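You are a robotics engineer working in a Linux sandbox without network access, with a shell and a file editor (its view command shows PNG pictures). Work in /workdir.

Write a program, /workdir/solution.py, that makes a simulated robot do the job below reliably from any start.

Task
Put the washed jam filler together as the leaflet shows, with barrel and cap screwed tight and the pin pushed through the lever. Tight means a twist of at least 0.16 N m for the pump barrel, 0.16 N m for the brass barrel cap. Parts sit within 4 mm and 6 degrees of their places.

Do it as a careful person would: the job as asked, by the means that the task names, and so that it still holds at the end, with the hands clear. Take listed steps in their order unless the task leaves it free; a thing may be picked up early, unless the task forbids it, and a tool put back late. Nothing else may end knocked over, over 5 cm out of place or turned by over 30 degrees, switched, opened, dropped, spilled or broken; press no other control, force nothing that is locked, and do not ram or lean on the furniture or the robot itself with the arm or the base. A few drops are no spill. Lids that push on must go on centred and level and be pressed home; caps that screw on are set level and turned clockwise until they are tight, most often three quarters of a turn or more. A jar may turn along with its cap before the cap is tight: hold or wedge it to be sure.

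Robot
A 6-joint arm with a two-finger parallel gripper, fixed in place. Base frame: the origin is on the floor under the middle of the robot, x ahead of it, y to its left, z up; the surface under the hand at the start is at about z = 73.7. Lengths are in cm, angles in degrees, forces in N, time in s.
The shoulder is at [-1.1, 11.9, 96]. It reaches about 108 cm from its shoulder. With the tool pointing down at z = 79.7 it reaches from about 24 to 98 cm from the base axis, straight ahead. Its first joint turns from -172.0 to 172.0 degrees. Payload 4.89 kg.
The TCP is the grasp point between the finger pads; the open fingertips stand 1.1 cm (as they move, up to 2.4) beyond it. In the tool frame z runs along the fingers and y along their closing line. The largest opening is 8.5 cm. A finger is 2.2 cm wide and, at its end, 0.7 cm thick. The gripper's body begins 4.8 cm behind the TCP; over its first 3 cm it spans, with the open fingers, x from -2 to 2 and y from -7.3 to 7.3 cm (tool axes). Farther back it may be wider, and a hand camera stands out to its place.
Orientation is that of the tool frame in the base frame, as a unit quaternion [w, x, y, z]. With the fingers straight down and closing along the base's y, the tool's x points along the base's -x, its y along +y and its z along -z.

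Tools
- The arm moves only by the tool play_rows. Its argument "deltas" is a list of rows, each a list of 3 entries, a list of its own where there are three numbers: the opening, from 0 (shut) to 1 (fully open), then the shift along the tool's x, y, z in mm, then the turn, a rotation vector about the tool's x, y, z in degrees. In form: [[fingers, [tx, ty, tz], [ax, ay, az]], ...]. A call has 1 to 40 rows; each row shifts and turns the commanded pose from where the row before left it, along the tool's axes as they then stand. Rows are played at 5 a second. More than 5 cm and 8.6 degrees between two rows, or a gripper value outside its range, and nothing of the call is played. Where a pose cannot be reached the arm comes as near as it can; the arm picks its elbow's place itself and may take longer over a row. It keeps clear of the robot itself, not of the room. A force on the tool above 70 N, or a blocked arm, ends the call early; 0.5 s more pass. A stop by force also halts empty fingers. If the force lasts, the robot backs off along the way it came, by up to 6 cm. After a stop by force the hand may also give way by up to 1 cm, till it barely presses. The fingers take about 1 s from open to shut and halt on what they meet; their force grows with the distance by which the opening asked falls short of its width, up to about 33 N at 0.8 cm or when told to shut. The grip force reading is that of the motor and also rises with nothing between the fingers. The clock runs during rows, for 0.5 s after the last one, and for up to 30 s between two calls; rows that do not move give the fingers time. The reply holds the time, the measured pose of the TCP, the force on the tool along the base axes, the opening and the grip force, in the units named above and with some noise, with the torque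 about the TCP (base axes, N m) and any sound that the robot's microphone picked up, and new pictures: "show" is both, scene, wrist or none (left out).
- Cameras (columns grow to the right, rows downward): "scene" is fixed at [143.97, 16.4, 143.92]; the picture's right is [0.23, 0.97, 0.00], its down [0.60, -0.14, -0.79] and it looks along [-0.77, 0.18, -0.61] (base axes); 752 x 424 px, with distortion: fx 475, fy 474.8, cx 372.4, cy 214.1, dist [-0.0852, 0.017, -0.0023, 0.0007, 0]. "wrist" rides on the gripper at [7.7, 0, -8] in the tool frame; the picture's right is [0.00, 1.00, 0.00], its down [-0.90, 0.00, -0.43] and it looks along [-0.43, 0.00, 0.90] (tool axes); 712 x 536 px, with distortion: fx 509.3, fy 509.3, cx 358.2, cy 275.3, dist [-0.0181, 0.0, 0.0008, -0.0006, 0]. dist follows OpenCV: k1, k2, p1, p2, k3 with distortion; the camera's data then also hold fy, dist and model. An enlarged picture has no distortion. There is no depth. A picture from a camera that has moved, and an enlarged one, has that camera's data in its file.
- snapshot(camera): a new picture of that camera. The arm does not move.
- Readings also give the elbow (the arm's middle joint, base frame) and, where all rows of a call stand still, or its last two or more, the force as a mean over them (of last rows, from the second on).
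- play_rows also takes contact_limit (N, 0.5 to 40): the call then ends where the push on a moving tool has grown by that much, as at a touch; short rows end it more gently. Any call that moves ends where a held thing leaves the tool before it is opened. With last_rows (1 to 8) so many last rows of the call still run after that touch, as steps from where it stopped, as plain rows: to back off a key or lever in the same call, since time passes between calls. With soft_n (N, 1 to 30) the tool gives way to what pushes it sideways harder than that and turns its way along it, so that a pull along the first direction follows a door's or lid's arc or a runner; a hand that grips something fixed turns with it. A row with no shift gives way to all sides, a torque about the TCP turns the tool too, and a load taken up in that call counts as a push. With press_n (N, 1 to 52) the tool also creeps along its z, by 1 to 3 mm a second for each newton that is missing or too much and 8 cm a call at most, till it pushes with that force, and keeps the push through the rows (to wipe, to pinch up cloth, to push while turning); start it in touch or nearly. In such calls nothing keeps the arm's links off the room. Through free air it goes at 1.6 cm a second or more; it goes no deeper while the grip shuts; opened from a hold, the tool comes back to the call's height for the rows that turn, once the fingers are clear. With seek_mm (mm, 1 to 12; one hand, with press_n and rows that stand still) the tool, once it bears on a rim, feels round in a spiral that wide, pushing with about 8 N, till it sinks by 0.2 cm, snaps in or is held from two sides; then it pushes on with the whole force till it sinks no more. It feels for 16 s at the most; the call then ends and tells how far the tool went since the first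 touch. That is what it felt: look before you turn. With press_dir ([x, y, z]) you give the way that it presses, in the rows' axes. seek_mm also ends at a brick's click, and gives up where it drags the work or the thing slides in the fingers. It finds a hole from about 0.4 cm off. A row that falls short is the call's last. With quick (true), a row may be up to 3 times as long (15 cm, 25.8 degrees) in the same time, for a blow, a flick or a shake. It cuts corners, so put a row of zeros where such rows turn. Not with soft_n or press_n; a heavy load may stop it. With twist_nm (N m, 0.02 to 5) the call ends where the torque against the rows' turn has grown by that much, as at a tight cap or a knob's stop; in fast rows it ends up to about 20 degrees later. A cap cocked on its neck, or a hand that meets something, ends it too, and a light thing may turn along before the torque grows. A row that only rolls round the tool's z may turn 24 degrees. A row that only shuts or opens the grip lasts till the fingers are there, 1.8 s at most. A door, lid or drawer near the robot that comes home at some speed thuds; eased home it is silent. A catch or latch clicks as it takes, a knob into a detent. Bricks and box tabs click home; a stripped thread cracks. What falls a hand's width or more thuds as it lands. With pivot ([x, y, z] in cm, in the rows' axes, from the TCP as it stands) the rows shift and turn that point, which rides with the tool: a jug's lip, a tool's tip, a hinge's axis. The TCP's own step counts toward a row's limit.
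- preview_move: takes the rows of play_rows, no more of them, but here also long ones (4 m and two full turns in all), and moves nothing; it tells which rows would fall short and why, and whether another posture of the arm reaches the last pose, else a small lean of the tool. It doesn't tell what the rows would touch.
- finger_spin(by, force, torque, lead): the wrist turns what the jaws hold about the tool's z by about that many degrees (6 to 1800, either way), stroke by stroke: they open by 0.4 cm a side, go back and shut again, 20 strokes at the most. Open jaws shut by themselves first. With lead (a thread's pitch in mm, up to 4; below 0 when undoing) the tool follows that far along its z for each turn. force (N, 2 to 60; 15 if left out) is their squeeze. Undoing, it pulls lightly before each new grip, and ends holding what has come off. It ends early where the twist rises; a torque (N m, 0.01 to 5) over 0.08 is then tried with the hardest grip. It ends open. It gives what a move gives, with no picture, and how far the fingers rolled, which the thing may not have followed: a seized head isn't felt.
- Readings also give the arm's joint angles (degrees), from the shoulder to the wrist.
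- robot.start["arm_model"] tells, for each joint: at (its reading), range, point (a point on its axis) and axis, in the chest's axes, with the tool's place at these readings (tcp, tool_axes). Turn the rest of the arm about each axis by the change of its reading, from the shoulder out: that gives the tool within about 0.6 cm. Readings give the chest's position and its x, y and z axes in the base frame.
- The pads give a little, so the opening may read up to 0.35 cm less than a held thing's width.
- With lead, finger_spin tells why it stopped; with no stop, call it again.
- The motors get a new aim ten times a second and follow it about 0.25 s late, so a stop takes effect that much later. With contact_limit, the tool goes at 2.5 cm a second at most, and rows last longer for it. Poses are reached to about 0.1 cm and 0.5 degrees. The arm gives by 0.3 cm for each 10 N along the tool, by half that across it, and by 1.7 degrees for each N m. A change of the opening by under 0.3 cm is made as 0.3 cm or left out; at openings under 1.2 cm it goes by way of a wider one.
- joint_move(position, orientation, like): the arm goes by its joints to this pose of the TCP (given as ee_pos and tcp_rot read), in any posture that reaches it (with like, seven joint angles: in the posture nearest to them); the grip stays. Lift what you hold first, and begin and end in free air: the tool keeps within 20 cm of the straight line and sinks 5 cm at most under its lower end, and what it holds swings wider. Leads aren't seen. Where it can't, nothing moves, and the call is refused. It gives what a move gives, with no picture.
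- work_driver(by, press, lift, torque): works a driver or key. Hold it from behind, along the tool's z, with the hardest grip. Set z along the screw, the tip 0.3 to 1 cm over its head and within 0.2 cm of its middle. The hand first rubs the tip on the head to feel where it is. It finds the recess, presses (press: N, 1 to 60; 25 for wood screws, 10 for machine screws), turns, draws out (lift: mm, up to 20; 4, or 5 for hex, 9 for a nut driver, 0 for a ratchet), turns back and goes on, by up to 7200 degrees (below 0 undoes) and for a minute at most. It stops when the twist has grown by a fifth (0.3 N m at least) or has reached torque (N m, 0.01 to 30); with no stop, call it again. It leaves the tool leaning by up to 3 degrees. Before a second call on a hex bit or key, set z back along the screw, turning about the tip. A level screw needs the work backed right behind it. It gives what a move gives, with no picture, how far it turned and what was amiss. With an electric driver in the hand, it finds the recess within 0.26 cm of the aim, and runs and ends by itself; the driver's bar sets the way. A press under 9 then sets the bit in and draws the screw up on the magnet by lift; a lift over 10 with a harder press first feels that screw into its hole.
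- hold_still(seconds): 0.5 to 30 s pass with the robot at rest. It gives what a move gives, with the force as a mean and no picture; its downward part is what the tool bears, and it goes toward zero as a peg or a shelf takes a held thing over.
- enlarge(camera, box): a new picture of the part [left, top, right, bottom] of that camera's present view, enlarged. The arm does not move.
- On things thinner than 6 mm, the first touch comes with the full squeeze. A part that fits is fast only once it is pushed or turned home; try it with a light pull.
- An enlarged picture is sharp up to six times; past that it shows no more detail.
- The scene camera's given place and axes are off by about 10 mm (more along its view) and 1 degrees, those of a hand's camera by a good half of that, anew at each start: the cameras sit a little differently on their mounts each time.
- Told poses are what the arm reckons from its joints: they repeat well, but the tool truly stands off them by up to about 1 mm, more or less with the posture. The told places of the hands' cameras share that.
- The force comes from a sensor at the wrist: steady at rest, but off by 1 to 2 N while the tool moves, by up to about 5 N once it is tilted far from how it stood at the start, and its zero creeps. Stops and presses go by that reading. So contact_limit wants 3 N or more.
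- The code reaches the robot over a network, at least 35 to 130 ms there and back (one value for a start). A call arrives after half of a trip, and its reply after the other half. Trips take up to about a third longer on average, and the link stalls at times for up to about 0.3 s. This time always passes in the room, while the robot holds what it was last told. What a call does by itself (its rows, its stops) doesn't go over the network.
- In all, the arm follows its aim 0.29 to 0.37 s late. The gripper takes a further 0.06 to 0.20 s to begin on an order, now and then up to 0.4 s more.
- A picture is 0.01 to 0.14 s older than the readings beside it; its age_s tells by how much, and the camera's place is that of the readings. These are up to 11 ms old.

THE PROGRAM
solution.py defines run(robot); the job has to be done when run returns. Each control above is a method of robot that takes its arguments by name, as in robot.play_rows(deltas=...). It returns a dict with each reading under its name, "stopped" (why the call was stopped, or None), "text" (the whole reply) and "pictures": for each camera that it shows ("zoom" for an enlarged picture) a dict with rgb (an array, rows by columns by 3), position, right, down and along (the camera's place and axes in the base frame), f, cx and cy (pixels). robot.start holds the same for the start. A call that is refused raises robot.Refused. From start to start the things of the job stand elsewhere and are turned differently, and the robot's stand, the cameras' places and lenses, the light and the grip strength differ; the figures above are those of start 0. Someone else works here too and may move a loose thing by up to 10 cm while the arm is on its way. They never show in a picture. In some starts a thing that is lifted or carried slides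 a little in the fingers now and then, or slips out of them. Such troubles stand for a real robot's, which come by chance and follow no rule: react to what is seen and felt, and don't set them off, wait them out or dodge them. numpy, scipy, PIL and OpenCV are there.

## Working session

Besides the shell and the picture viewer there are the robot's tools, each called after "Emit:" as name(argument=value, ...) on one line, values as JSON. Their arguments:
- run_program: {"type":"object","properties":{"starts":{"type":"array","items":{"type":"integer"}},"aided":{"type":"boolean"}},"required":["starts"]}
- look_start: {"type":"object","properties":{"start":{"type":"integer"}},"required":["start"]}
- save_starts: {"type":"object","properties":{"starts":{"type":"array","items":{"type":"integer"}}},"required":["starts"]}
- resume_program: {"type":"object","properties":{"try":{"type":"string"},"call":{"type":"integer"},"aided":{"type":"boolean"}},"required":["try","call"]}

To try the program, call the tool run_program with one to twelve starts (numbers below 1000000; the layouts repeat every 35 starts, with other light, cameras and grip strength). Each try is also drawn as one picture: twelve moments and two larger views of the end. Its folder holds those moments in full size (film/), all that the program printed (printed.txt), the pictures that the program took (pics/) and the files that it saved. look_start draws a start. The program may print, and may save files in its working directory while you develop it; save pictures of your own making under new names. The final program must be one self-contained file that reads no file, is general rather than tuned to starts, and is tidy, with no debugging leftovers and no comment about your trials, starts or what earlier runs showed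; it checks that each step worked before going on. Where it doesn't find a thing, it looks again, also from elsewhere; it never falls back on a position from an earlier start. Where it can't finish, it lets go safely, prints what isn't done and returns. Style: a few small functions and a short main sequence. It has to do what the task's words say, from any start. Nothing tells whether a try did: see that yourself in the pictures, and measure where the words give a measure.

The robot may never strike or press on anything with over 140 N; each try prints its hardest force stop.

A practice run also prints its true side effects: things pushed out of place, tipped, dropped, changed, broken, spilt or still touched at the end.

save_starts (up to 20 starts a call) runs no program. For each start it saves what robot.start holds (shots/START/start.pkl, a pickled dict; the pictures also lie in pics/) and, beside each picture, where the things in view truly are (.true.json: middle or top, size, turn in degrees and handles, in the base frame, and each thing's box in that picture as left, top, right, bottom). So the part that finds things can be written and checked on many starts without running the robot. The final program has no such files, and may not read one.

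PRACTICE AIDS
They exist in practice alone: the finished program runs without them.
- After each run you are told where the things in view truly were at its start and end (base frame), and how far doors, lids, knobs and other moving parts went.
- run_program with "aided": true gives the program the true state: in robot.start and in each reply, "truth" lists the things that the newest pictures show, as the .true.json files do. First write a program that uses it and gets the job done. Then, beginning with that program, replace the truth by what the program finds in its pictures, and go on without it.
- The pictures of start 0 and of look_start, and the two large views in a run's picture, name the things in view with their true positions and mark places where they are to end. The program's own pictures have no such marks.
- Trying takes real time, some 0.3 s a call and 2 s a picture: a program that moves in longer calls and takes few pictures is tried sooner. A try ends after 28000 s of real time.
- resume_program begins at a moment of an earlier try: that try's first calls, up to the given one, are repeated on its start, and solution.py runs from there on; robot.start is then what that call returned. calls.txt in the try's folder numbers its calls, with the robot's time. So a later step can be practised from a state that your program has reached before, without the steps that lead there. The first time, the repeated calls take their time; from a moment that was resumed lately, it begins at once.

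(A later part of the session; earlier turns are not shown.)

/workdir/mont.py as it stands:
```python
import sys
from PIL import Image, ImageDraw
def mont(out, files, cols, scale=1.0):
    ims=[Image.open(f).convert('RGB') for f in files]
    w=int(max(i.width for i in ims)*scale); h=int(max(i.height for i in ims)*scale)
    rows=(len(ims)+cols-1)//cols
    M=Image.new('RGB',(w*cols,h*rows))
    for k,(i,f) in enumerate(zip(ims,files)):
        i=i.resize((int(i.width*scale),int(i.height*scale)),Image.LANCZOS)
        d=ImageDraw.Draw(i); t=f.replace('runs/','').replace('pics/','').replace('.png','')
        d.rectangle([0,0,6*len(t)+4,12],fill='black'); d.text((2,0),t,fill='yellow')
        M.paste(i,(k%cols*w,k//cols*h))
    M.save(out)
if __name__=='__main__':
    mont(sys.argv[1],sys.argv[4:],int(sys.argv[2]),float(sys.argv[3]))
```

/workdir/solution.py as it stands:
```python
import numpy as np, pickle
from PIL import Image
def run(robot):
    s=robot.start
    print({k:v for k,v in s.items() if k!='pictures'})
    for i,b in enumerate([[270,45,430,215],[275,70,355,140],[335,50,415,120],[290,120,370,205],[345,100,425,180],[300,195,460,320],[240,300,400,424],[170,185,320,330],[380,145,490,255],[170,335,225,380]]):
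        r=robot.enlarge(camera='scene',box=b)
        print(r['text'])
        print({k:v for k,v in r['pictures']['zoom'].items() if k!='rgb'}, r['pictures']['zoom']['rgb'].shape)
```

```bash
cd /workdir; mkdir -p src exp; cat > exp/lib0.py <<'E'
import numpy as np, time, cv2, pickle
from scipy.spatial.transform import Rotation as Rot
def unit(v): v=np.asarray(v,float); return v/np.linalg.norm(v)
def pose(R,p):
    T=np.eye(4); T[:3,:3]=R; T[:3,3]=p; return T
def rot(axis,deg): return Rot.from_rotvec(unit(axis)*np.radians(deg)).as_matrix()
SH=np.array([6,0,96.]); K=np.array([0,0,1.])
LIM=np.array([[-170,170],[-95,112],[2,164],[-66,273],[-170,170],[-175,175]])
def ik(T):
    z=T[:3,2]; c=T[:3,3]-24.22*z-SH
    q1=np.arctan2(c[1],c[0])-np.arcsin(13.4/np.hypot(c[0],c[1]))
    u=np.array([np.cos(q1),np.sin(q1),0]); v=np.cross(K,u)
    q5=np.arccos(z@v); w=np.cross(z,v)/np.sin(q5)
    a,b=c@u-10*w@u,c[2]-10*w[2]
    ce=(a*a+b*b-42.5**2-39.2**2)/(2*42.5*39.2)
    if abs(ce)>1: return None
    q3=np.arccos(ce); q2=np.arctan2(a,b)-np.arctan2(39.2*np.sin(q3),42.5+39.2*ce)
    q4=q2+q3-np.arctan2(-w[2],w@u)
    q6=np.arctan2(T[:3,0]@np.cross(z,-w),T[:3,0]@-w)
    q=np.degrees([q1,q2,q3,q4,q5,q6])
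    return q if np.all((q>LIM[:,0]+1)&(q<LIM[:,1]-1)) else None
def fk(q):
    q1,q2,q3,q4,q5,q6=np.radians(q)
    u=np.array([np.cos(q1),np.sin(q1),0]); v=np.cross(K,u); t=q2+q3-q4
    w=u*np.cos(t)-K*np.sin(t); z=v*np.cos(q5)+np.cross(v,w)*np.sin(q5)
    x=-w*np.cos(q6)+np.cross(z,-w)*np.sin(q6)
    p=SH+42.5*(u*np.sin(q2)+K*np.cos(q2))+39.2*(u*np.sin(q2+q3)+K*np.cos(q2+q3))+13.4*v+10*w+24.22*z
    return pose(np.c_[x,np.cross(z,x),z],p)
CAM=pose(np.c_[[0,1,0],[-0.9031,0,-0.4294],[-0.4294,0,0.9031]],[7.66,0,-7.95])
class Arm:
    def __init__(s,robot): s.r=robot; s.take(robot.start); s.g=min(1,robot.start['finger_gap']/8.5)
    def take(s,r):
        s.last=r; q=r['tcp_rot']; s.T=pose(Rot.from_quat([*q[1:],q[0]]).as_matrix(),r['ee_pos']); return r
    def follow(s,Ts,**kw):
        for i in range(0,len(Ts),40):
            rows=[];P=s.T
            for T in Ts[i:i+40]:
                D=np.linalg.inv(P)@T; P=T
                rows.append([s.g,(D[:3,3]*10).tolist(),np.degrees(Rot.from_matrix(D[:3,:3]).as_rotvec()).tolist()])
            r=s.take(s.r.play_rows(deltas=rows,**kw))
            if r['stopped']: print('STOP',r['stopped']); break
        return r
    def line(s,T,step=4,**kw):
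        A=s.T; rv=Rot.from_matrix(A[:3,:3].T@T[:3,:3]).as_rotvec(); d=T[:3,3]-A[:3,3]
        n=int(max(np.linalg.norm(d)/step,np.degrees(np.linalg.norm(rv))/7))+1
        return s.follow([pose(A[:3,:3]@Rot.from_rotvec(rv*k/n).as_matrix(),A[:3,3]+d*k/n) for k in range(1,n+1)]+[T],**kw)
    def joints(s,T):
        a,b=ik(s.T),ik(T)
        for n in range(1,200):
            Ts=[fk(a+(b-a)*k/n) for k in range(n+1)]
            if all(np.linalg.norm(A[:3,3]-B[:3,3])<4.5 and Rot.from_matrix(A[:3,:3].T@B[:3,:3]).magnitude()<np.radians(7.8) for A,B in zip(Ts,Ts[1:])): break
        return s.follow(Ts[1:]+[T])
    def go(s,T,h=108):
        A=s.T.copy(); B=T.copy()
        for X in (A,B):
            z0=X[2,3]; X[2,3]=max(h,z0)
            while ik(X) is None and X[2,3]>z0: X[2,3]-=1
        if A[2,3]>s.T[2,3]: s.line(A)
        r=s.joints(B)
        if B[2,3]>T[2,3]: r=s.line(T)
        return r
    def grip(s,g):
        s.g=g; return s.take(s.r.play_rows(deltas=[[g,[0,0,0],[0,0,0]]]*2))
    def zoom(s,p,rad,cam='wrist'):
        if cam=='wrist': C=s.T@CAM; c=s.r.start['pictures']['wrist'] if 'wrist' in s.r.start.get('pictures',{}) else dict(f=509.3,cx=358.2,cy=275.3); W,H=712,536
        else: c=s.r.start['pictures']['scene']; C=pose(np.c_[c['right'],c['down'],c['along']],c['position']); W,H=752,424
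        x=C[:3,:3].T@(np.array(p)-C[:3,3]); u=c['f']*x[0]/x[2]+c['cx']; v=c['f']*x[1]/x[2]+c['cy']; r=min(H/2,c['f']*rad/x[2]); ru=r*W/H
        u=np.clip(u,ru,W-ru); v=np.clip(v,r,H-r)
        return s.r.enlarge(camera=cam,box=[int(u-ru),int(v-r),int(u+ru),int(v+r)])
def view(p,az,tilt,d):
    """tool pose whose camera looks at p from azimuth az, tilt from the vertical, distance d"""
    e=np.array([np.cos(np.radians(az)),np.sin(np.radians(az)),0]); t=np.radians(tilt)
    along=-(e*np.sin(t)+K*np.cos(t)); right=np.cross(e,K)
    C=pose(np.c_[right,np.cross(along,right),along],np.array(p)-along*d)
    return C@np.linalg.inv(CAM)
E
cat > exp/e1.py <<'E'
def run(robot):
    a=Arm(robot); t0=time.time()
    tr={t['name']:t for t in robot.start['truth']}
    # gripper seen from the scene camera
    for yaw in (0,90):
        T=pose(rot([0,0,1],-13.5+yaw)@np.diag([-1,1,-1.]),[80,30,112]); a.go(T)
        print(a.last['text'], T[:3,3], time.time()-t0)
        a.zoom([80,30,122],16,'scene')
        if yaw==0:
            for g in (0.5,0.0,1):
                print(a.grip(g)['text']); a.zoom([80,30,116],8,'scene'); robot.snapshot(camera='wrist')
    print(time.time()-t0)
    # leaflet
    L=np.array([29.3,37.7,87]); e=np.array([np.cos(np.radians(40)),np.sin(np.radians(40)),0])
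    T=view(L+2*e,40,55,42); print(ik(T),T[:3,3]); a.go(T)
    robot.snapshot(camera='wrist')
    for y in (110,220,330):
        for x in (90,230,370,490):
            robot.enlarge(camera='wrist',box=[x,y,x+160,y+120])
    print(time.time()-t0)
    B=np.array([72.3,34.6,79])
    for az,tilt,d in [(37,25,42),(127,25,42),(217,25,42),(307,25,42),(37,65,40),(127,65,40),(307,65,40),(260,55,40),(170,50,40),(80,50,40)]:
        T=view(B+[0,0,2],az,tilt,d)
        if ik(T) is None: print('no',az,tilt); continue
        a.go(T); robot.snapshot(camera='wrist'); a.zoom(B+[0,0,2],11)
        print(az,tilt,a.last['time_s'],time.time()-t0, a.T[:3,3]-T[:3,3])
E
cat exp/lib0.py exp/e1.py > solution.py; python3 -c "
exec(open('exp/lib0.py').read())
T=pose(np.diag([-1,1,-1.]),[41.65,36.79,106.7]); print(ik(T), fk(ik(T)).round(3)); print(view([72,34,79],180,25.4,40).round(2))"
```

```text
[ 30.73837022   1.32560066  99.80681954 101.1324202   90.
  30.73837022] [[ -1.     0.    -0.    41.65]
 [  0.     1.     0.    36.79]
 [  0.     0.    -1.   106.7 ]
 [  0.     0.     0.     1.  ]]
[[ -1.     0.    -0.    62.5 ]
 [  0.     1.     0.    34.  ]
 [  0.     0.    -1.   107.18]
 [  0.     0.     0.     1.  ]]
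```

Emit:
run_program(starts=[0], aided=true)

```text
start 0: the program crashed; ended at 14 s after 14 calls; force stops 0; side effects: none; picture: runs/003_start0/film.png
truly, at the start (base frame, cm): jam filler base middle [72.3, 34.6, 82.9], turned 127.0 degrees; black drip pan middle [43.0, 67.5, 74.6], turned -149.0 degrees; filling nozzle middle [94.5, 27.6, 75.4], turned 121.0 degrees; red valve middle [55.0, 60.6, 75.3], turned -129.0 degrees; pump spring middle [38.0, 60.8, 75.5], turned -99.0 degrees; white piston middle [51.9, 34.8, 76.5], turned 46.0 degrees; pump lever middle [90.4, 14.5, 76.3], turned 125.0 degrees; pivot pin middle [89.3, -3.2, 74.5], turned -43.0 degrees; jam hopper middle [61.2, 8.8, 79.7], turned -87.0 degrees; orange hopper lid middle [75.3, -0.4, 75.4], turned 137.0 degrees; pump barrel middle [57.0, 44.9, 76.2], turned 106.0 degrees; brass barrel cap middle [67.9, 52.5, 74.6], turned -33.0 degrees; jam filler leaflet middle [29.3, 37.7, 87.0], turned 130.0 degrees
truly, at the end (base frame, cm): jam filler base middle [72.3, 34.6, 82.9], turned 127.0 degrees; black drip pan middle [43.0, 67.5, 74.6], turned -149.0 degrees; filling nozzle middle [94.5, 27.6, 75.4], turned 121.0 degrees; red valve middle [55.0, 60.6, 75.3], turned -129.0 degrees; pump spring middle [38.0, 60.8, 75.5], turned -99.0 degrees; white piston middle [51.9, 34.8, 76.5], turned 46.0 degrees; pump lever middle [90.4, 14.5, 76.3], turned 125.0 degrees; pivot pin middle [89.3, -3.2, 74.5], turned -43.0 degrees; jam hopper middle [61.2, 8.8, 79.7], turned -87.0 degrees; orange hopper lid middle [75.3, -0.4, 75.4], turned 137.0 degrees; pump barrel middle [57.0, 44.9, 76.2], turned 106.0 degrees; brass barrel cap middle [67.9, 52.5, 74.6], turned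 -33.0 degrees; green hopper stand middle [73.5, 14.0, 74.4], turned 130.0 degrees; green drying rack middle [94.8, 18.6, 75.0], turned 125.0 degrees
112.] 2.821135997772217
time_s: 6.2
ee_pos: [80.02, 29.92, 112.01]
tcp_rot: [-0.002, 0.118, 0.993, -0.002]
force: [0.1, 0.2, -0.4]
mean force: [0.14, -0.02, -0.23]
torque: [-0.03, 0.03, 0.01]
finger_gap: 4.27
grip_force: 0.1
joint angles: [12.4, 47.6, 0.0, 25.2, 72.5, 90.1, 25.9]
elbow: [36.51, 7.4, 124.71]
joints allow a turn about the tool's z of: [150.0, -200.0]
chest position: [-0.01, -0.01, 96.0]
chest axes: [[1.0, 0.0, 0.0], [0.0, 1.0, 0.0], [0.0, 0.0, 1.0]]
time_s: 8.0
ee_pos: [80.02, 29.92, 112.01]
tcp_rot: [-0.002, 0.118, 0.993, -0.002]
force: [0.5, -0.1, -0.2]
mean force: [0.15, 0.01, -0.26]
torque: [-0.01, 0.09, 0.01]
finger_gap: 0.0
grip_force: 26.5
joint angles: [12.4, 47.6, 0.0, 25.2, 72.5, 90.1, 25.9]
elbow: [36.51, 7.4, 124.71]
joints allow a turn about the tool's z of: [150.0, -200.0]
chest position: [-0.01, -0.01, 96.0]
chest axes: [[1.0, 0.0, 0.0], [0.0, 1.0, 0.0], [0.0, 0.0, 1.0]]
time_s: 10.2
ee_pos: [80.02, 29.92, 112.01]
tcp_rot: [-0.002, 0.118, 0.993, -0.002]
force: [0.3, 0.1, -0.3]
mean force: [0.14, -0.01, -0.23]
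torque: [-0.02, 0.05, 0.01]
finger_gap: 8.5
grip_force: 0.0
joint angles: [12.4, 47.6, 0.0, 25.2, 72.5, 90.1, 25.9]
elbow: [36.51, 7.4, 124.71]
joints allow a turn about the tool's z of: [150.0, -200.0]
chest position: [-0.01, -0.01, 96.0]
chest axes: [[1.0, 0.0, 0.0], [0.0, 1.0, 0.0], [0.0, 0.0, 1.0]]
time_s: 13.7
ee_pos: [80.02, 30.07, 112.0]
tcp_rot: [0.001, -0.62, 0.785, 0.001]
force: [0.1, 0.2, 0.0]
torque: [-0.03, 0.02, 0.0]
finger_gap: 8.5
grip_force: 0.0
joint angles: [12.4, 47.3, 0.0, 25.9, 73.2, 89.9, -64.2]
elbow: [36.31, 7.4, 124.8]
joints allow a turn about the tool's z of: [240.0, -110.0]
chest position: [-0.01, -0.01, 96.0]
chest axes: [[1.0, 0.0, 0.0], [0.0, 1.0, 0.0], [0.0, 0.0, 1.0]] [ 80.  30. 112.] 13.515618085861206
14.32854700088501
None [ 49.07827951  54.29594704 107.9557655 ]
Traceback (most recent call last):
  File "solution.py", line 90, in run
    T=view(L+2*e,40,55,42); print(ik(T),T[:3,3]); a.go(T)
                                                  ~~~~^^^
  File "solution.py", line 59, in go
    r=s.joints(B)
  File "solution.py", line 50, in joints
    Ts=[fk(a+(b-a)*k/n) for k in range(n+1)]
              ~^~
TypeError: unsupported operand type(s) for -: 'NoneType' and 'float'
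```

```bash
cd /workdir; python3 mont.py v/a.png 2 1 runs/003_start0/pics/00[1-9]_*.png; python3 - <<'E'
s=open('exp/e1.py').read()
i=s.index('    # gripper'); j=s.index('    # leaflet')
s=s[:i]+s[j:]
s=s.replace("view(L+2*e,40,55,42)","view(L+2*e,48,55,42)")
open('exp/e1.py','w').write(s)
exec(open('exp/lib0.py').read())
for az in (25,30,48,55): print(ik(view([30.8,39,87],az,55,42)))
E
cat exp/lib0.py exp/e1.py > solution.py
```

```text
[  33.60794683   46.06232628   31.52744868   48.29739243   85.7641231
 -172.49942289]
None
None
[ 47.02745554  58.48201199   7.90373939  37.05384535  93.92479818
 173.05488608]
```

View /workdir/v/a.png

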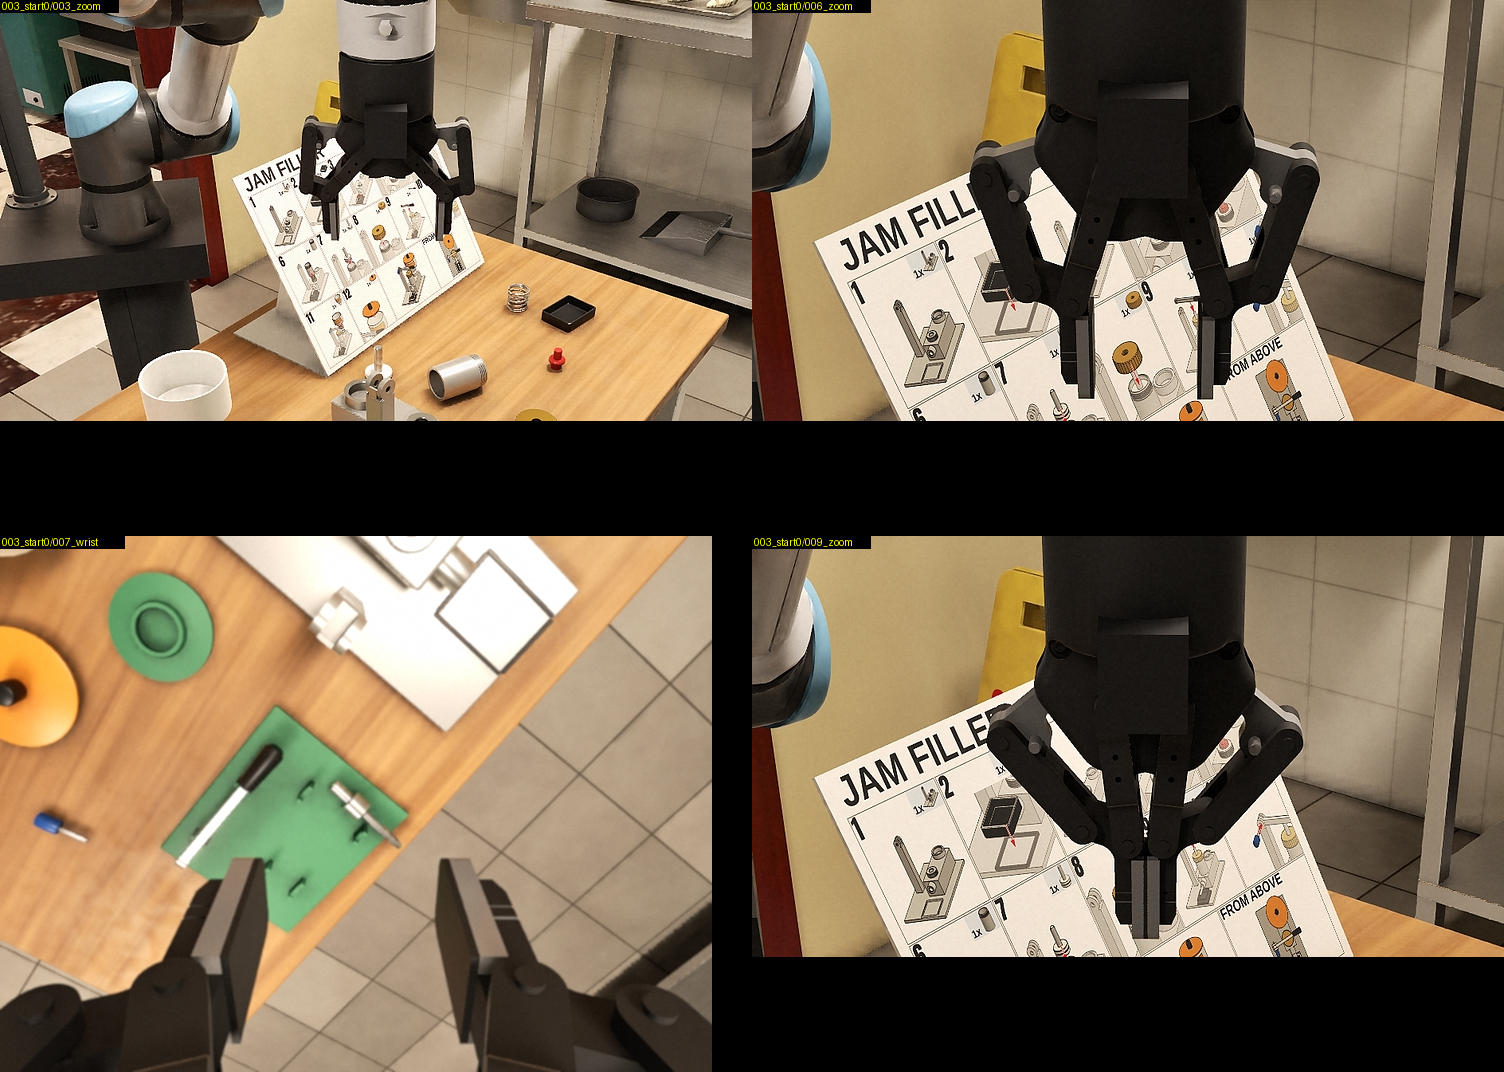

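```bash
cd /workdir; ls runs/003_start0/pics/*.png; python3 mont.py v/a.png 2 1 runs/003_start0/pics/01[0-9]_zoom.png; sed -i 's/view(L+2\*e,48,55,42)/view(L+2*e,24,55,42)/' exp/e1.py; cat exp/lib0.py exp/e1.py > solution.py
```

```text
runs/003_start0/pics/000_scene.png
runs/003_start0/pics/000_wrist.png
runs/003_start0/pics/003_zoom.png
runs/003_start0/pics/006_zoom.png
runs/003_start0/pics/007_wrist.png
runs/003_start0/pics/009_zoom.png
runs/003_start0/pics/010_wrist.png
runs/003_start0/pics/012_zoom.png
runs/003_start0/pics/013_wrist.png
runs/003_start0/pics/016_zoom.png
```

View /workdir/v/a.png

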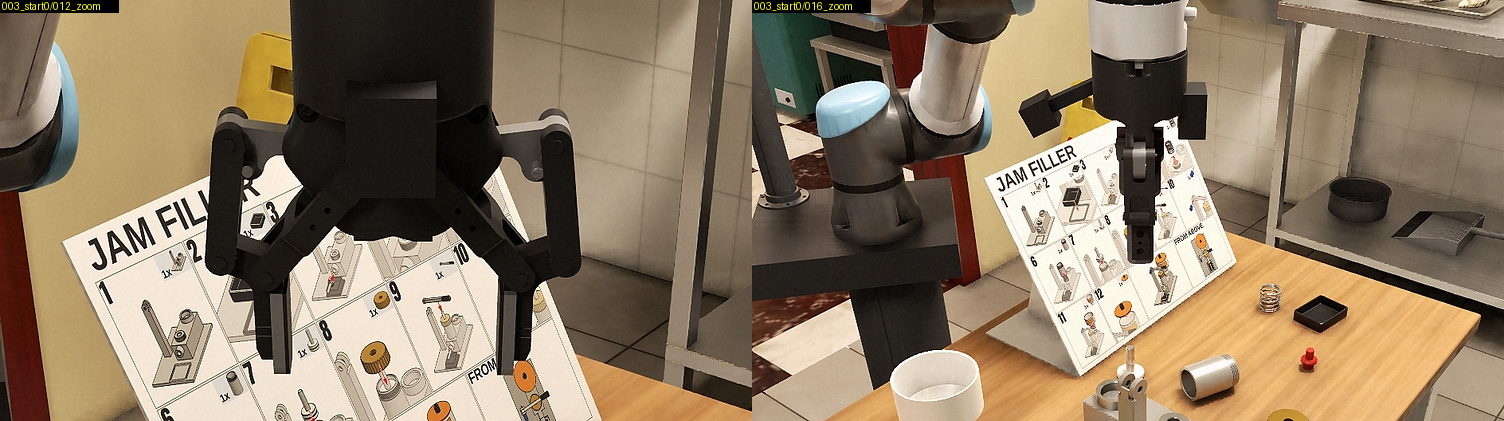

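Emit:
run_program(starts=[0], aided=true)

```text
start 0: the program ran to its end; ended at 48 s after 40 calls; force stops 0; side effects: none; picture: runs/004_start0/film.png
truly, at the start (base frame, cm): jam filler base middle [72.3, 34.6, 82.9], turned 127.0 degrees; black drip pan middle [43.0, 67.5, 74.6], turned -149.0 degrees; filling nozzle middle [94.5, 27.6, 75.4], turned 121.0 degrees; red valve middle [55.0, 60.6, 75.3], turned -129.0 degrees; pump spring middle [38.0, 60.8, 75.5], turned -99.0 degrees; white piston middle [51.9, 34.8, 76.5], turned 46.0 degrees; pump lever middle [90.4, 14.5, 76.3], turned 125.0 degrees; pivot pin middle [89.3, -3.2, 74.5], turned -43.0 degrees; jam hopper middle [61.2, 8.8, 79.7], turned -87.0 degrees; orange hopper lid middle [75.3, -0.4, 75.4], turned 137.0 degrees; pump barrel middle [57.0, 44.9, 76.2], turned 106.0 degrees; brass barrel cap middle [67.9, 52.5, 74.6], turned -33.0 degrees; jam filler leaflet middle [29.3, 37.7, 87.0], turned 130.0 degrees
truly, at the end (base frame, cm): jam filler base middle [72.3, 34.6, 82.9], turned 127.0 degrees; black drip pan middle [43.0, 67.5, 74.6], turned -149.0 degrees; filling nozzle middle [94.5, 27.6, 75.4], turned 121.0 degrees; red valve middle [55.0, 60.6, 75.3], turned -129.0 degrees; pump spring middle [38.0, 60.8, 75.5], turned -99.0 degrees; white piston middle [51.9, 34.8, 76.5], turned 46.0 degrees; pump lever middle [90.4, 14.5, 76.3], turned 125.0 degrees; pivot pin middle [89.3, -3.2, 74.5], turned -43.0 degrees; jam hopper middle [61.2, 8.8, 79.7], turned -87.0 degrees; orange hopper lid middle [75.3, -0.4, 75.4], turned 137.0 degrees; pump barrel middle [57.0, 44.9, 76.2], turned 106.0 degrees; brass barrel cap middle [67.9, 52.5, 74.6],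 turned -33.0 degrees; jam filler leaflet middle [29.3, 37.7, 87.0], turned 130.0 degrees; green hopper stand middle [73.5, 14.0, 74.4], turned 130.0 degrees
[  33.13004407   45.58127284   32.39912107   48.72276198   85.50881181
 -172.04267728] [ 52.59156344  48.67351747 107.9557655 ]
12.09533953666687
no 37 25
127 25 18.3 19.39745283126831 [-0.02174277 -0.01593113 -0.06758041]
217 25 21.7 23.051347017288208 [ 0.07593113  0.00825723 -0.02758041]
307 25 25.2 26.68040919303894 [-0.02825723 -0.02406887  0.01241959]
no 37 65
127 65 32.8 33.74642276763916 [-0.01421121  0.01796628  0.00391181]
no 307 65
260 55 41.0 40.818995237350464 [-0.02841289  0.03343595  0.01138737]
170 50 47.5 46.532814025878906 [-0.01989085  0.01286152  0.02361535]
no 80 50
```

```bash
cd /workdir; ls runs/004_start0/pics/*.png | xargs -n1 basename | tr '\n' ' '; python3 mont.py v/a.png 4 0.7 $(ls runs/004_start0/pics/*zoom.png | head -12);  python3 mont.py v/b.png 3 0.9 $(ls runs/004_start0/pics/*zoom.png | tail -6)
```

```text
000_scene.png 000_wrist.png 005_wrist.png 006_zoom.png 007_zoom.png 008_zoom.png 009_zoom.png 010_zoom.png 011_zoom.png 012_zoom.png 013_zoom.png 014_zoom.png 015_zoom.png 016_zoom.png 017_zoom.png 021_wrist.png 022_zoom.png 024_wrist.png 025_zoom.png 028_wrist.png 029_zoom.png 033_wrist.png 034_zoom.png 039_wrist.png 040_zoom.png 045_wrist.png 046_zoom.png 
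```

View /workdir/v/a.png

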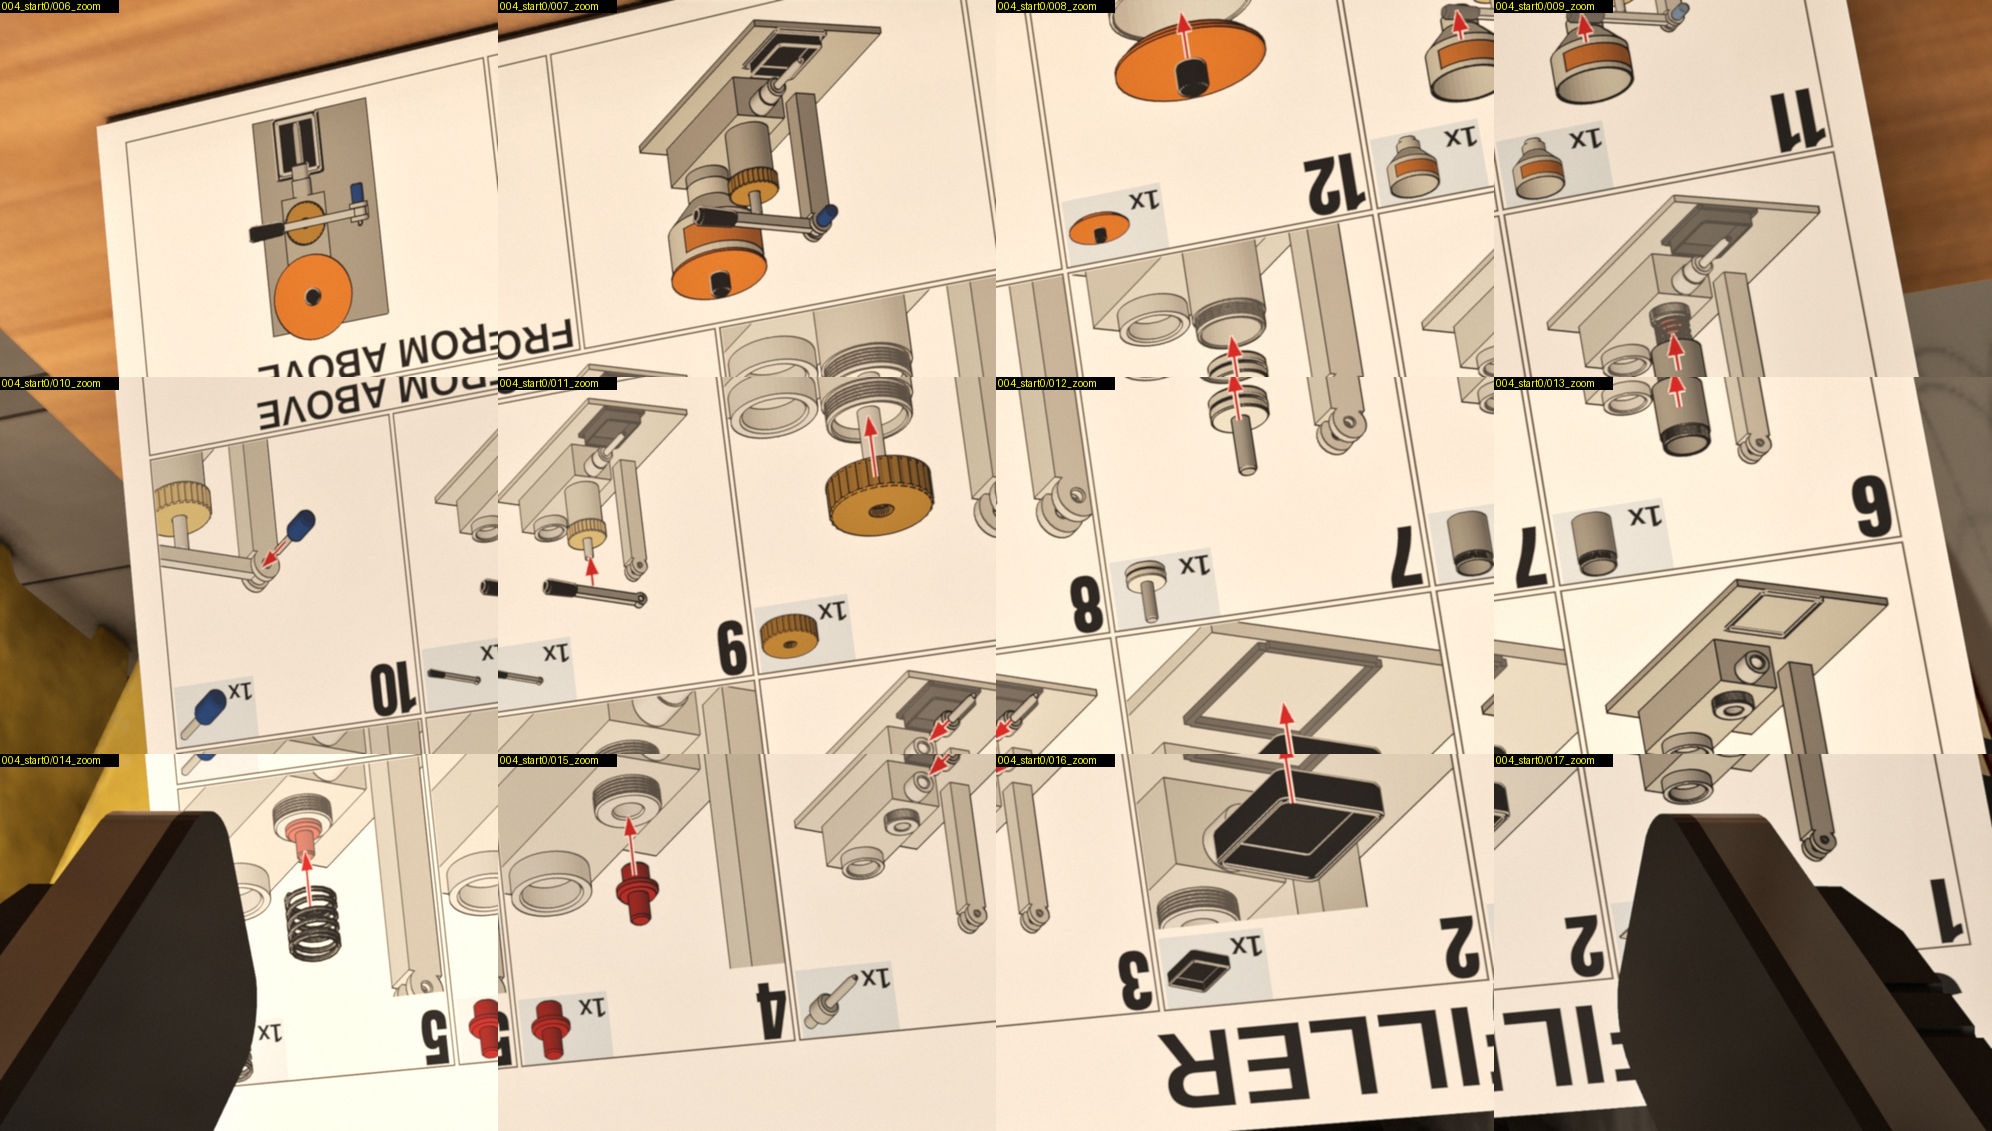

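View /workdir/v/b.png

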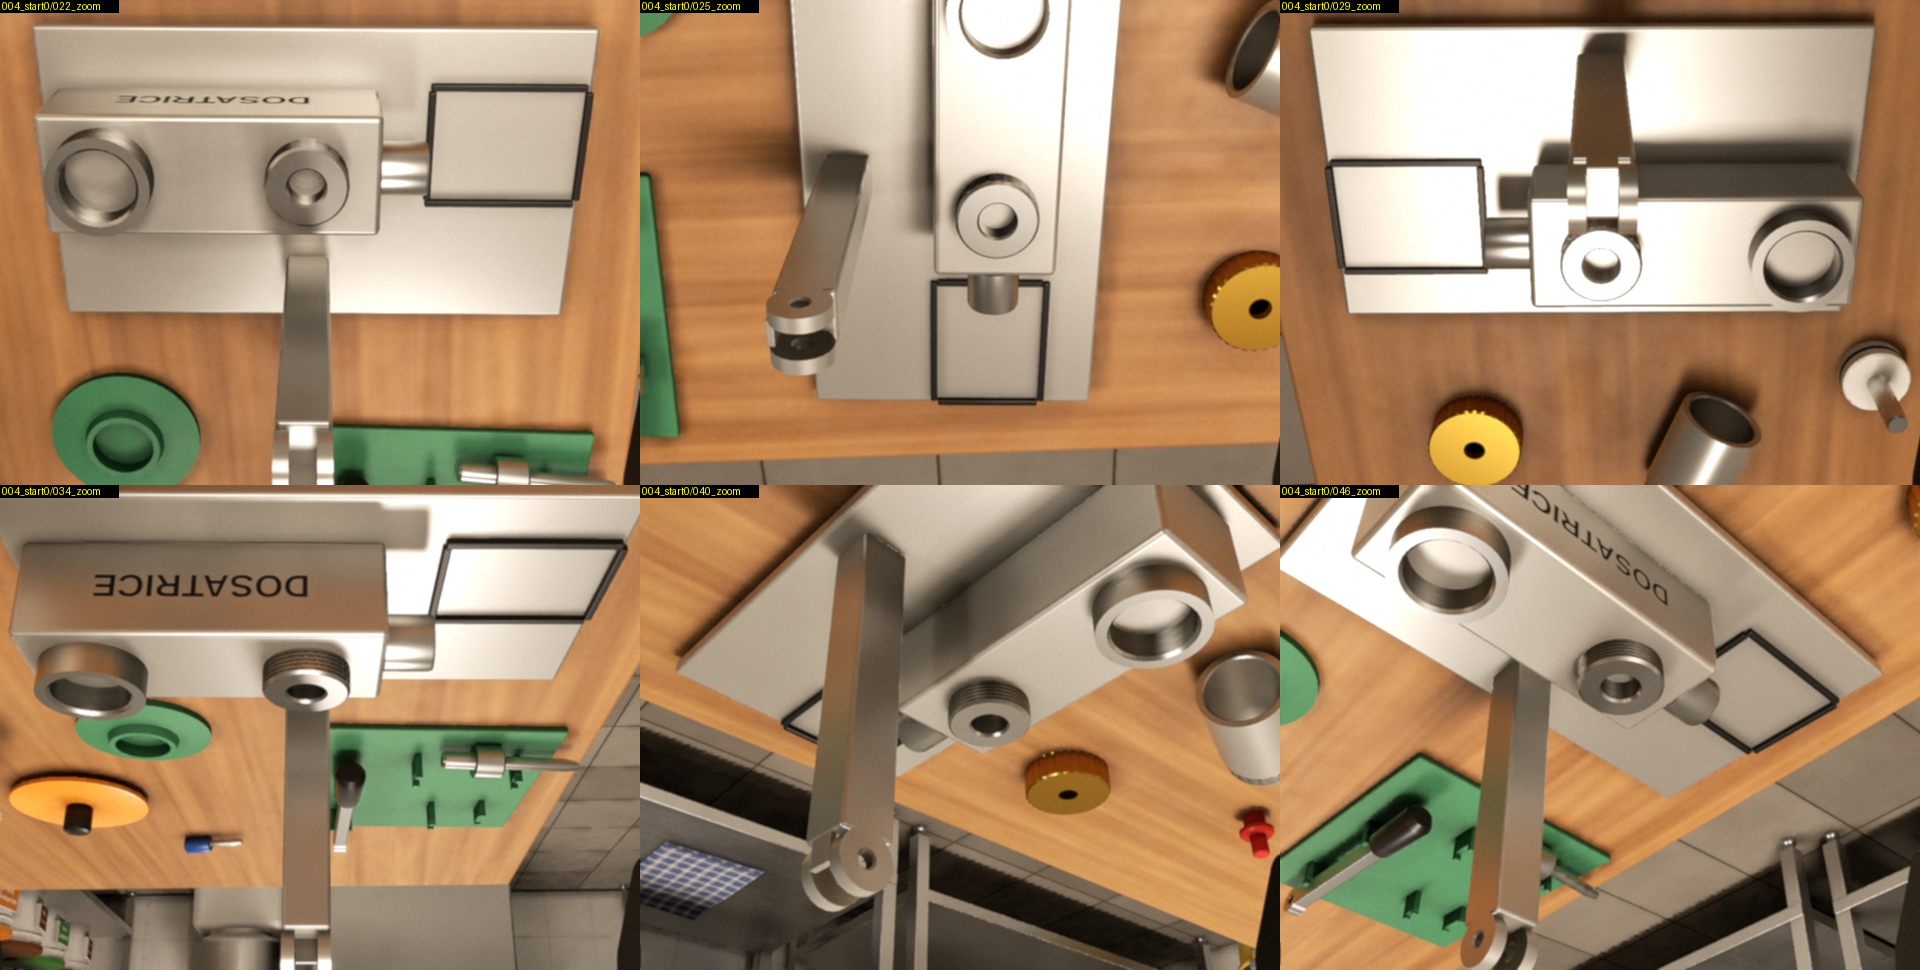

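```bash
cd /workdir; cat >> exp/lib0.py <<'E'
def crude_ok(T,truth):
    q=ik(T)
    if q is None or q[2]<12: return False
    q1,q2,q3,q4=np.radians(q[:4]); u=np.array([np.cos(q1),np.sin(q1),0]); v=np.cross(K,u)
    E=SH+42.5*(u*np.sin(q2)+K*np.cos(q2)); W=E+39.2*(u*np.sin(q2+q3)+K*np.cos(q2+q3))
    P=[T[:3,:3]@p+T[:3,3] for p in np.array([[0,4,-1],[0,-4,-1],[0,5,-6],[0,-5,-6],[7,0,-9],[0,0,-12],[0,0,-18],[0,0,-24]])]
    P+=list(np.linspace(E,W,8))+list(np.linspace(SH,E,8)+13.8*v)+[W+13*v]
    P=np.array(P)
    for t in truth:
        if t['tilt']>5: continue
        d=np.abs((P-t['centre'])@rot(K,t['yaw']))-np.array(t['size'])/2
        if np.linalg.norm(np.maximum(d,0),axis=1).min()<6: return False
    return P[:,2].min()>81
E
cat > exp/e2.py <<'E'
def run(robot):
    a=Arm(robot); t0=time.time(); truth=robot.start['truth']; out=[]
    for t in truth:
        if 'leaflet' in t['name']: continue
        c=np.array(t['centre']); targets=[(t['name'],c,np.linalg.norm(t['size'])*.5+.8)]
        if 'base' in t['name']:
            R=rot(K,t['yaw']); o=c-[0,0,9.2]
            targets=[('fork',o+R@[-5.5,0,17],4),('boss',o+R@[2.5,-2,5],6),('socket',o+R@[2.5,9,6],5)]
        for name,c,rad in targets:
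            vs=[]
            for az in np.arange(0,360,90)+t['yaw']:
                for tilt,da in [(72,0),(60,0),(60,20),(60,-20),(45,0),(45,20),(45,-20),(25,0),(25,20),(5,0)]:
                    T=view(c,az+da,tilt,32)
                    if crude_ok(T,truth): vs.append((ik(T)[5],az+da,tilt,T)); break
            T=view(c,200,8 if np.hypot(*c[:2])<85 else 30,32)
            if crude_ok(T,truth): vs.append((ik(T)[5],200,8,T))
            vs.sort(key=lambda v:v[0]*(1 if ik(a.T)[5]<0 else -1))
            for _,az,tilt,T in vs:
                a.go(T,106); robot.hold_still(seconds=.5)
                r=a.zoom(c,rad); out.append((name,r['pictures']['zoom']))
                print(len(out)-1,name,az,tilt,round(time.time()-t0))
    pickle.dump(out,open('close.pkl','wb'))
E
cat exp/lib0.py exp/e2.py > solution.py
```

```text
(no output)
```

Emit:
run_program(starts=[0,5], aided=true)

```text
start 0: the program crashed; ended at 33 s after 23 calls; force stops 0; side effects: none; picture: runs/005_start0/film.png
truly, at the start (base frame, cm): jam filler base middle [72.3, 34.6, 82.9], turned 127.0 degrees; black drip pan middle [43.0, 67.5, 74.6], turned -149.0 degrees; filling nozzle middle [94.5, 27.6, 75.4], turned 121.0 degrees; red valve middle [55.0, 60.6, 75.3], turned -129.0 degrees; pump spring middle [38.0, 60.8, 75.5], turned -99.0 degrees; white piston middle [51.9, 34.8, 76.5], turned 46.0 degrees; pump lever middle [90.4, 14.5, 76.3], turned 125.0 degrees; pivot pin middle [89.3, -3.2, 74.5], turned -43.0 degrees; jam hopper middle [61.2, 8.8, 79.7], turned -87.0 degrees; orange hopper lid middle [75.3, -0.4, 75.4], turned 137.0 degrees; pump barrel middle [57.0, 44.9, 76.2], turned 106.0 degrees; brass barrel cap middle [67.9, 52.5, 74.6], turned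 -33.0 degrees; jam filler leaflet middle [29.3, 37.7, 87.0], turned 130.0 degrees
truly, at the end (base frame, cm): jam filler base middle [72.3, 34.6, 82.9], turned 127.0 degrees; black drip pan middle [43.0, 67.5, 74.6], turned -149.0 degrees; filling nozzle middle [94.5, 27.6, 75.4], turned 121.0 degrees; red valve middle [55.0, 60.6, 75.3], turned -129.0 degrees; pump spring middle [38.0, 60.8, 75.5], turned -99.0 degrees; white piston middle [51.9, 34.8, 76.5], turned 46.0 degrees; pump lever middle [90.4, 14.5, 76.3], turned 125.0 degrees; pivot pin middle [89.3, -3.2, 74.5], turned -43.0 degrees; jam hopper middle [61.2, 8.8, 79.7], turned -87.0 degrees; orange hopper lid middle [75.3, -0.4, 75.4], turned 137.0 degrees; pump barrel middle [57.0, 44.9, 76.2], turned 106.0 degrees; brass barrel cap middle [67.9, 52.5, 74.6], turned -33.0 degrees; green drying rack middle [94.8, 18.6, 75.0], turned 125.0 degrees; green hopper stand middle [73.5, 14.0, 74.4], turned 130.0 degrees
0 fork 397.0 25 5
1 fork 127.0 72 9
2 fork 217.0 72 15
3 fork 287.0 60 20
4 boss 307.0 60 24
Traceback (most recent call last):
  File "solution.py", line 107, in run
    a.go(T,106); robot.hold_still(seconds=.5)
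    ~~~~^^^^^^^
  File "solution.py", line 59, in go
    r=s.joints(B)
  File "solution.py", line 50, in joints
    Ts=[fk(a+(b-a)*k/n) for k in range(n+1)]
              ~^~
TypeError: unsupported operand type(s) for -: 'float' and 'NoneType'

start 5: the program crashed; ended at 141 s after 96 calls; force stops 0; side effects: none; picture: runs/005_start5/film.png
truly, at the start (base frame, cm): jam filler base middle [36.3, 58.8, 82.8], turned 177.0 degrees; black drip pan middle [-2.5, 55.3, 74.6], turned -97.0 degrees; filling nozzle middle [56.7, 60.5, 75.4], turned -5.0 degrees; red valve middle [8.4, 64.7, 75.3], turned -94.0 degrees; pump spring middle [6.5, 51.2, 75.5], turned -130.0 degrees; white piston middle [18.7, 46.5, 76.5], turned 149.0 degrees; pump lever middle [78.9, 59.6, 75.0], turned -46.0 degrees; pivot pin middle [68.5, 74.1, 74.5], turned -96.0 degrees; jam hopper middle [52.8, 41.7, 80.2], turned 169.0 degrees; orange hopper lid middle [74.1, 42.1, 75.3], turned 4.0 degrees; pump barrel middle [15.1, 60.0, 76.1], turned 87.0 degrees; brass barrel cap middle [13.0, 74.4, 74.5], turned -72.0 degrees; jam filler leaflet middle [4.7, 33.7, 86.9], turned 173.0 degrees; green hopper stand middle [52.8, 41.7, 74.4], turned 169.0 degrees
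truly, at the end (base frame, cm): jam filler base middle [36.3, 58.8, 82.8], turned 177.0 degrees; black drip pan middle [-2.5, 55.3, 74.6], turned -97.0 degrees; filling nozzle middle [56.7, 60.5, 75.4], turned -5.0 degrees; red valve middle [8.4, 64.7, 75.3], turned -94.0 degrees; pump spring middle [6.5, 51.2, 75.5], turned -130.0 degrees; white piston middle [18.7, 46.5, 76.5], turned 149.0 degrees; pump lever middle [78.9, 59.6, 75.0], turned -46.0 degrees; pivot pin middle [68.5, 74.1, 74.5], turned -96.0 degrees; jam hopper middle [52.8, 41.7, 80.2], turned 169.0 degrees; orange hopper lid middle [74.1, 42.1, 75.3], turned 4.0 degrees; pump barrel middle [15.1, 60.0, 76.1], turned 87.0 degrees; brass barrel cap middle [13.0, 74.4, 74.5], turned -72.0 degrees; jam filler leaflet middle [4.7, 33.7, 86.9], turned 173.0 degrees
0 fork 447.0 25 4
1 fork 177.0 72 8
2 fork 200 8 13
3 fork 267.0 72 18
4 fork 337.0 60 23
5 boss 357.0 60 28
6 boss 267.0 25 34
7 boss 200 8 39
8 boss 177.0 72 45
9 boss 447.0 25 51
10 socket 447.0 45 56
11 socket 157.0 60 62
12 socket 200 8 68
13 socket 287.0 60 75
14 socket 357.0 60 81
15 black drip pan 13.0 45 87
16 black drip pan -97.0 5 93
17 black drip pan 200 8 99
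18 black drip pan 173.0 72 105
19 black drip pan 103.0 60 110
Traceback (most recent call last):
  File "solution.py", line 107, in run
    a.go(T,106); robot.hold_still(seconds=.5)
    ~~~~^^^^^^^
  File "solution.py", line 59, in go
    r=s.joints(B)
  File "solution.py", line 50, in joints
    Ts=[fk(a+(b-a)*k/n) for k in range(n+1)]
              ~^~
TypeError: unsupported operand type(s) for -: 'float' and 'NoneType'
```

```bash
cd /workdir; python3 - <<'E'
s=open('exp/lib0.py').read()
s=s.replace("while ik(X) is None and X[2,3]>z0: X[2,3]-=1","while (ik(X) is None or ik(X)[2]<10) and X[2,3]>z0: X[2,3]=max(z0,X[2,3]-1)")
s=s.replace("if q is None or q[2]<12: return False","if q is None or q[2]<14 or abs(q[5])>171: return False")
open('exp/lib0.py','w').write(s)
E
sed -i "s/if 'leaflet' in t\['name'\]: continue/if 'leaflet' in t['name'] or 'base' in t['name']: continue/" exp/e2.py
cat exp/lib0.py exp/e2.py > solution.py
```

```text
(no output)
```

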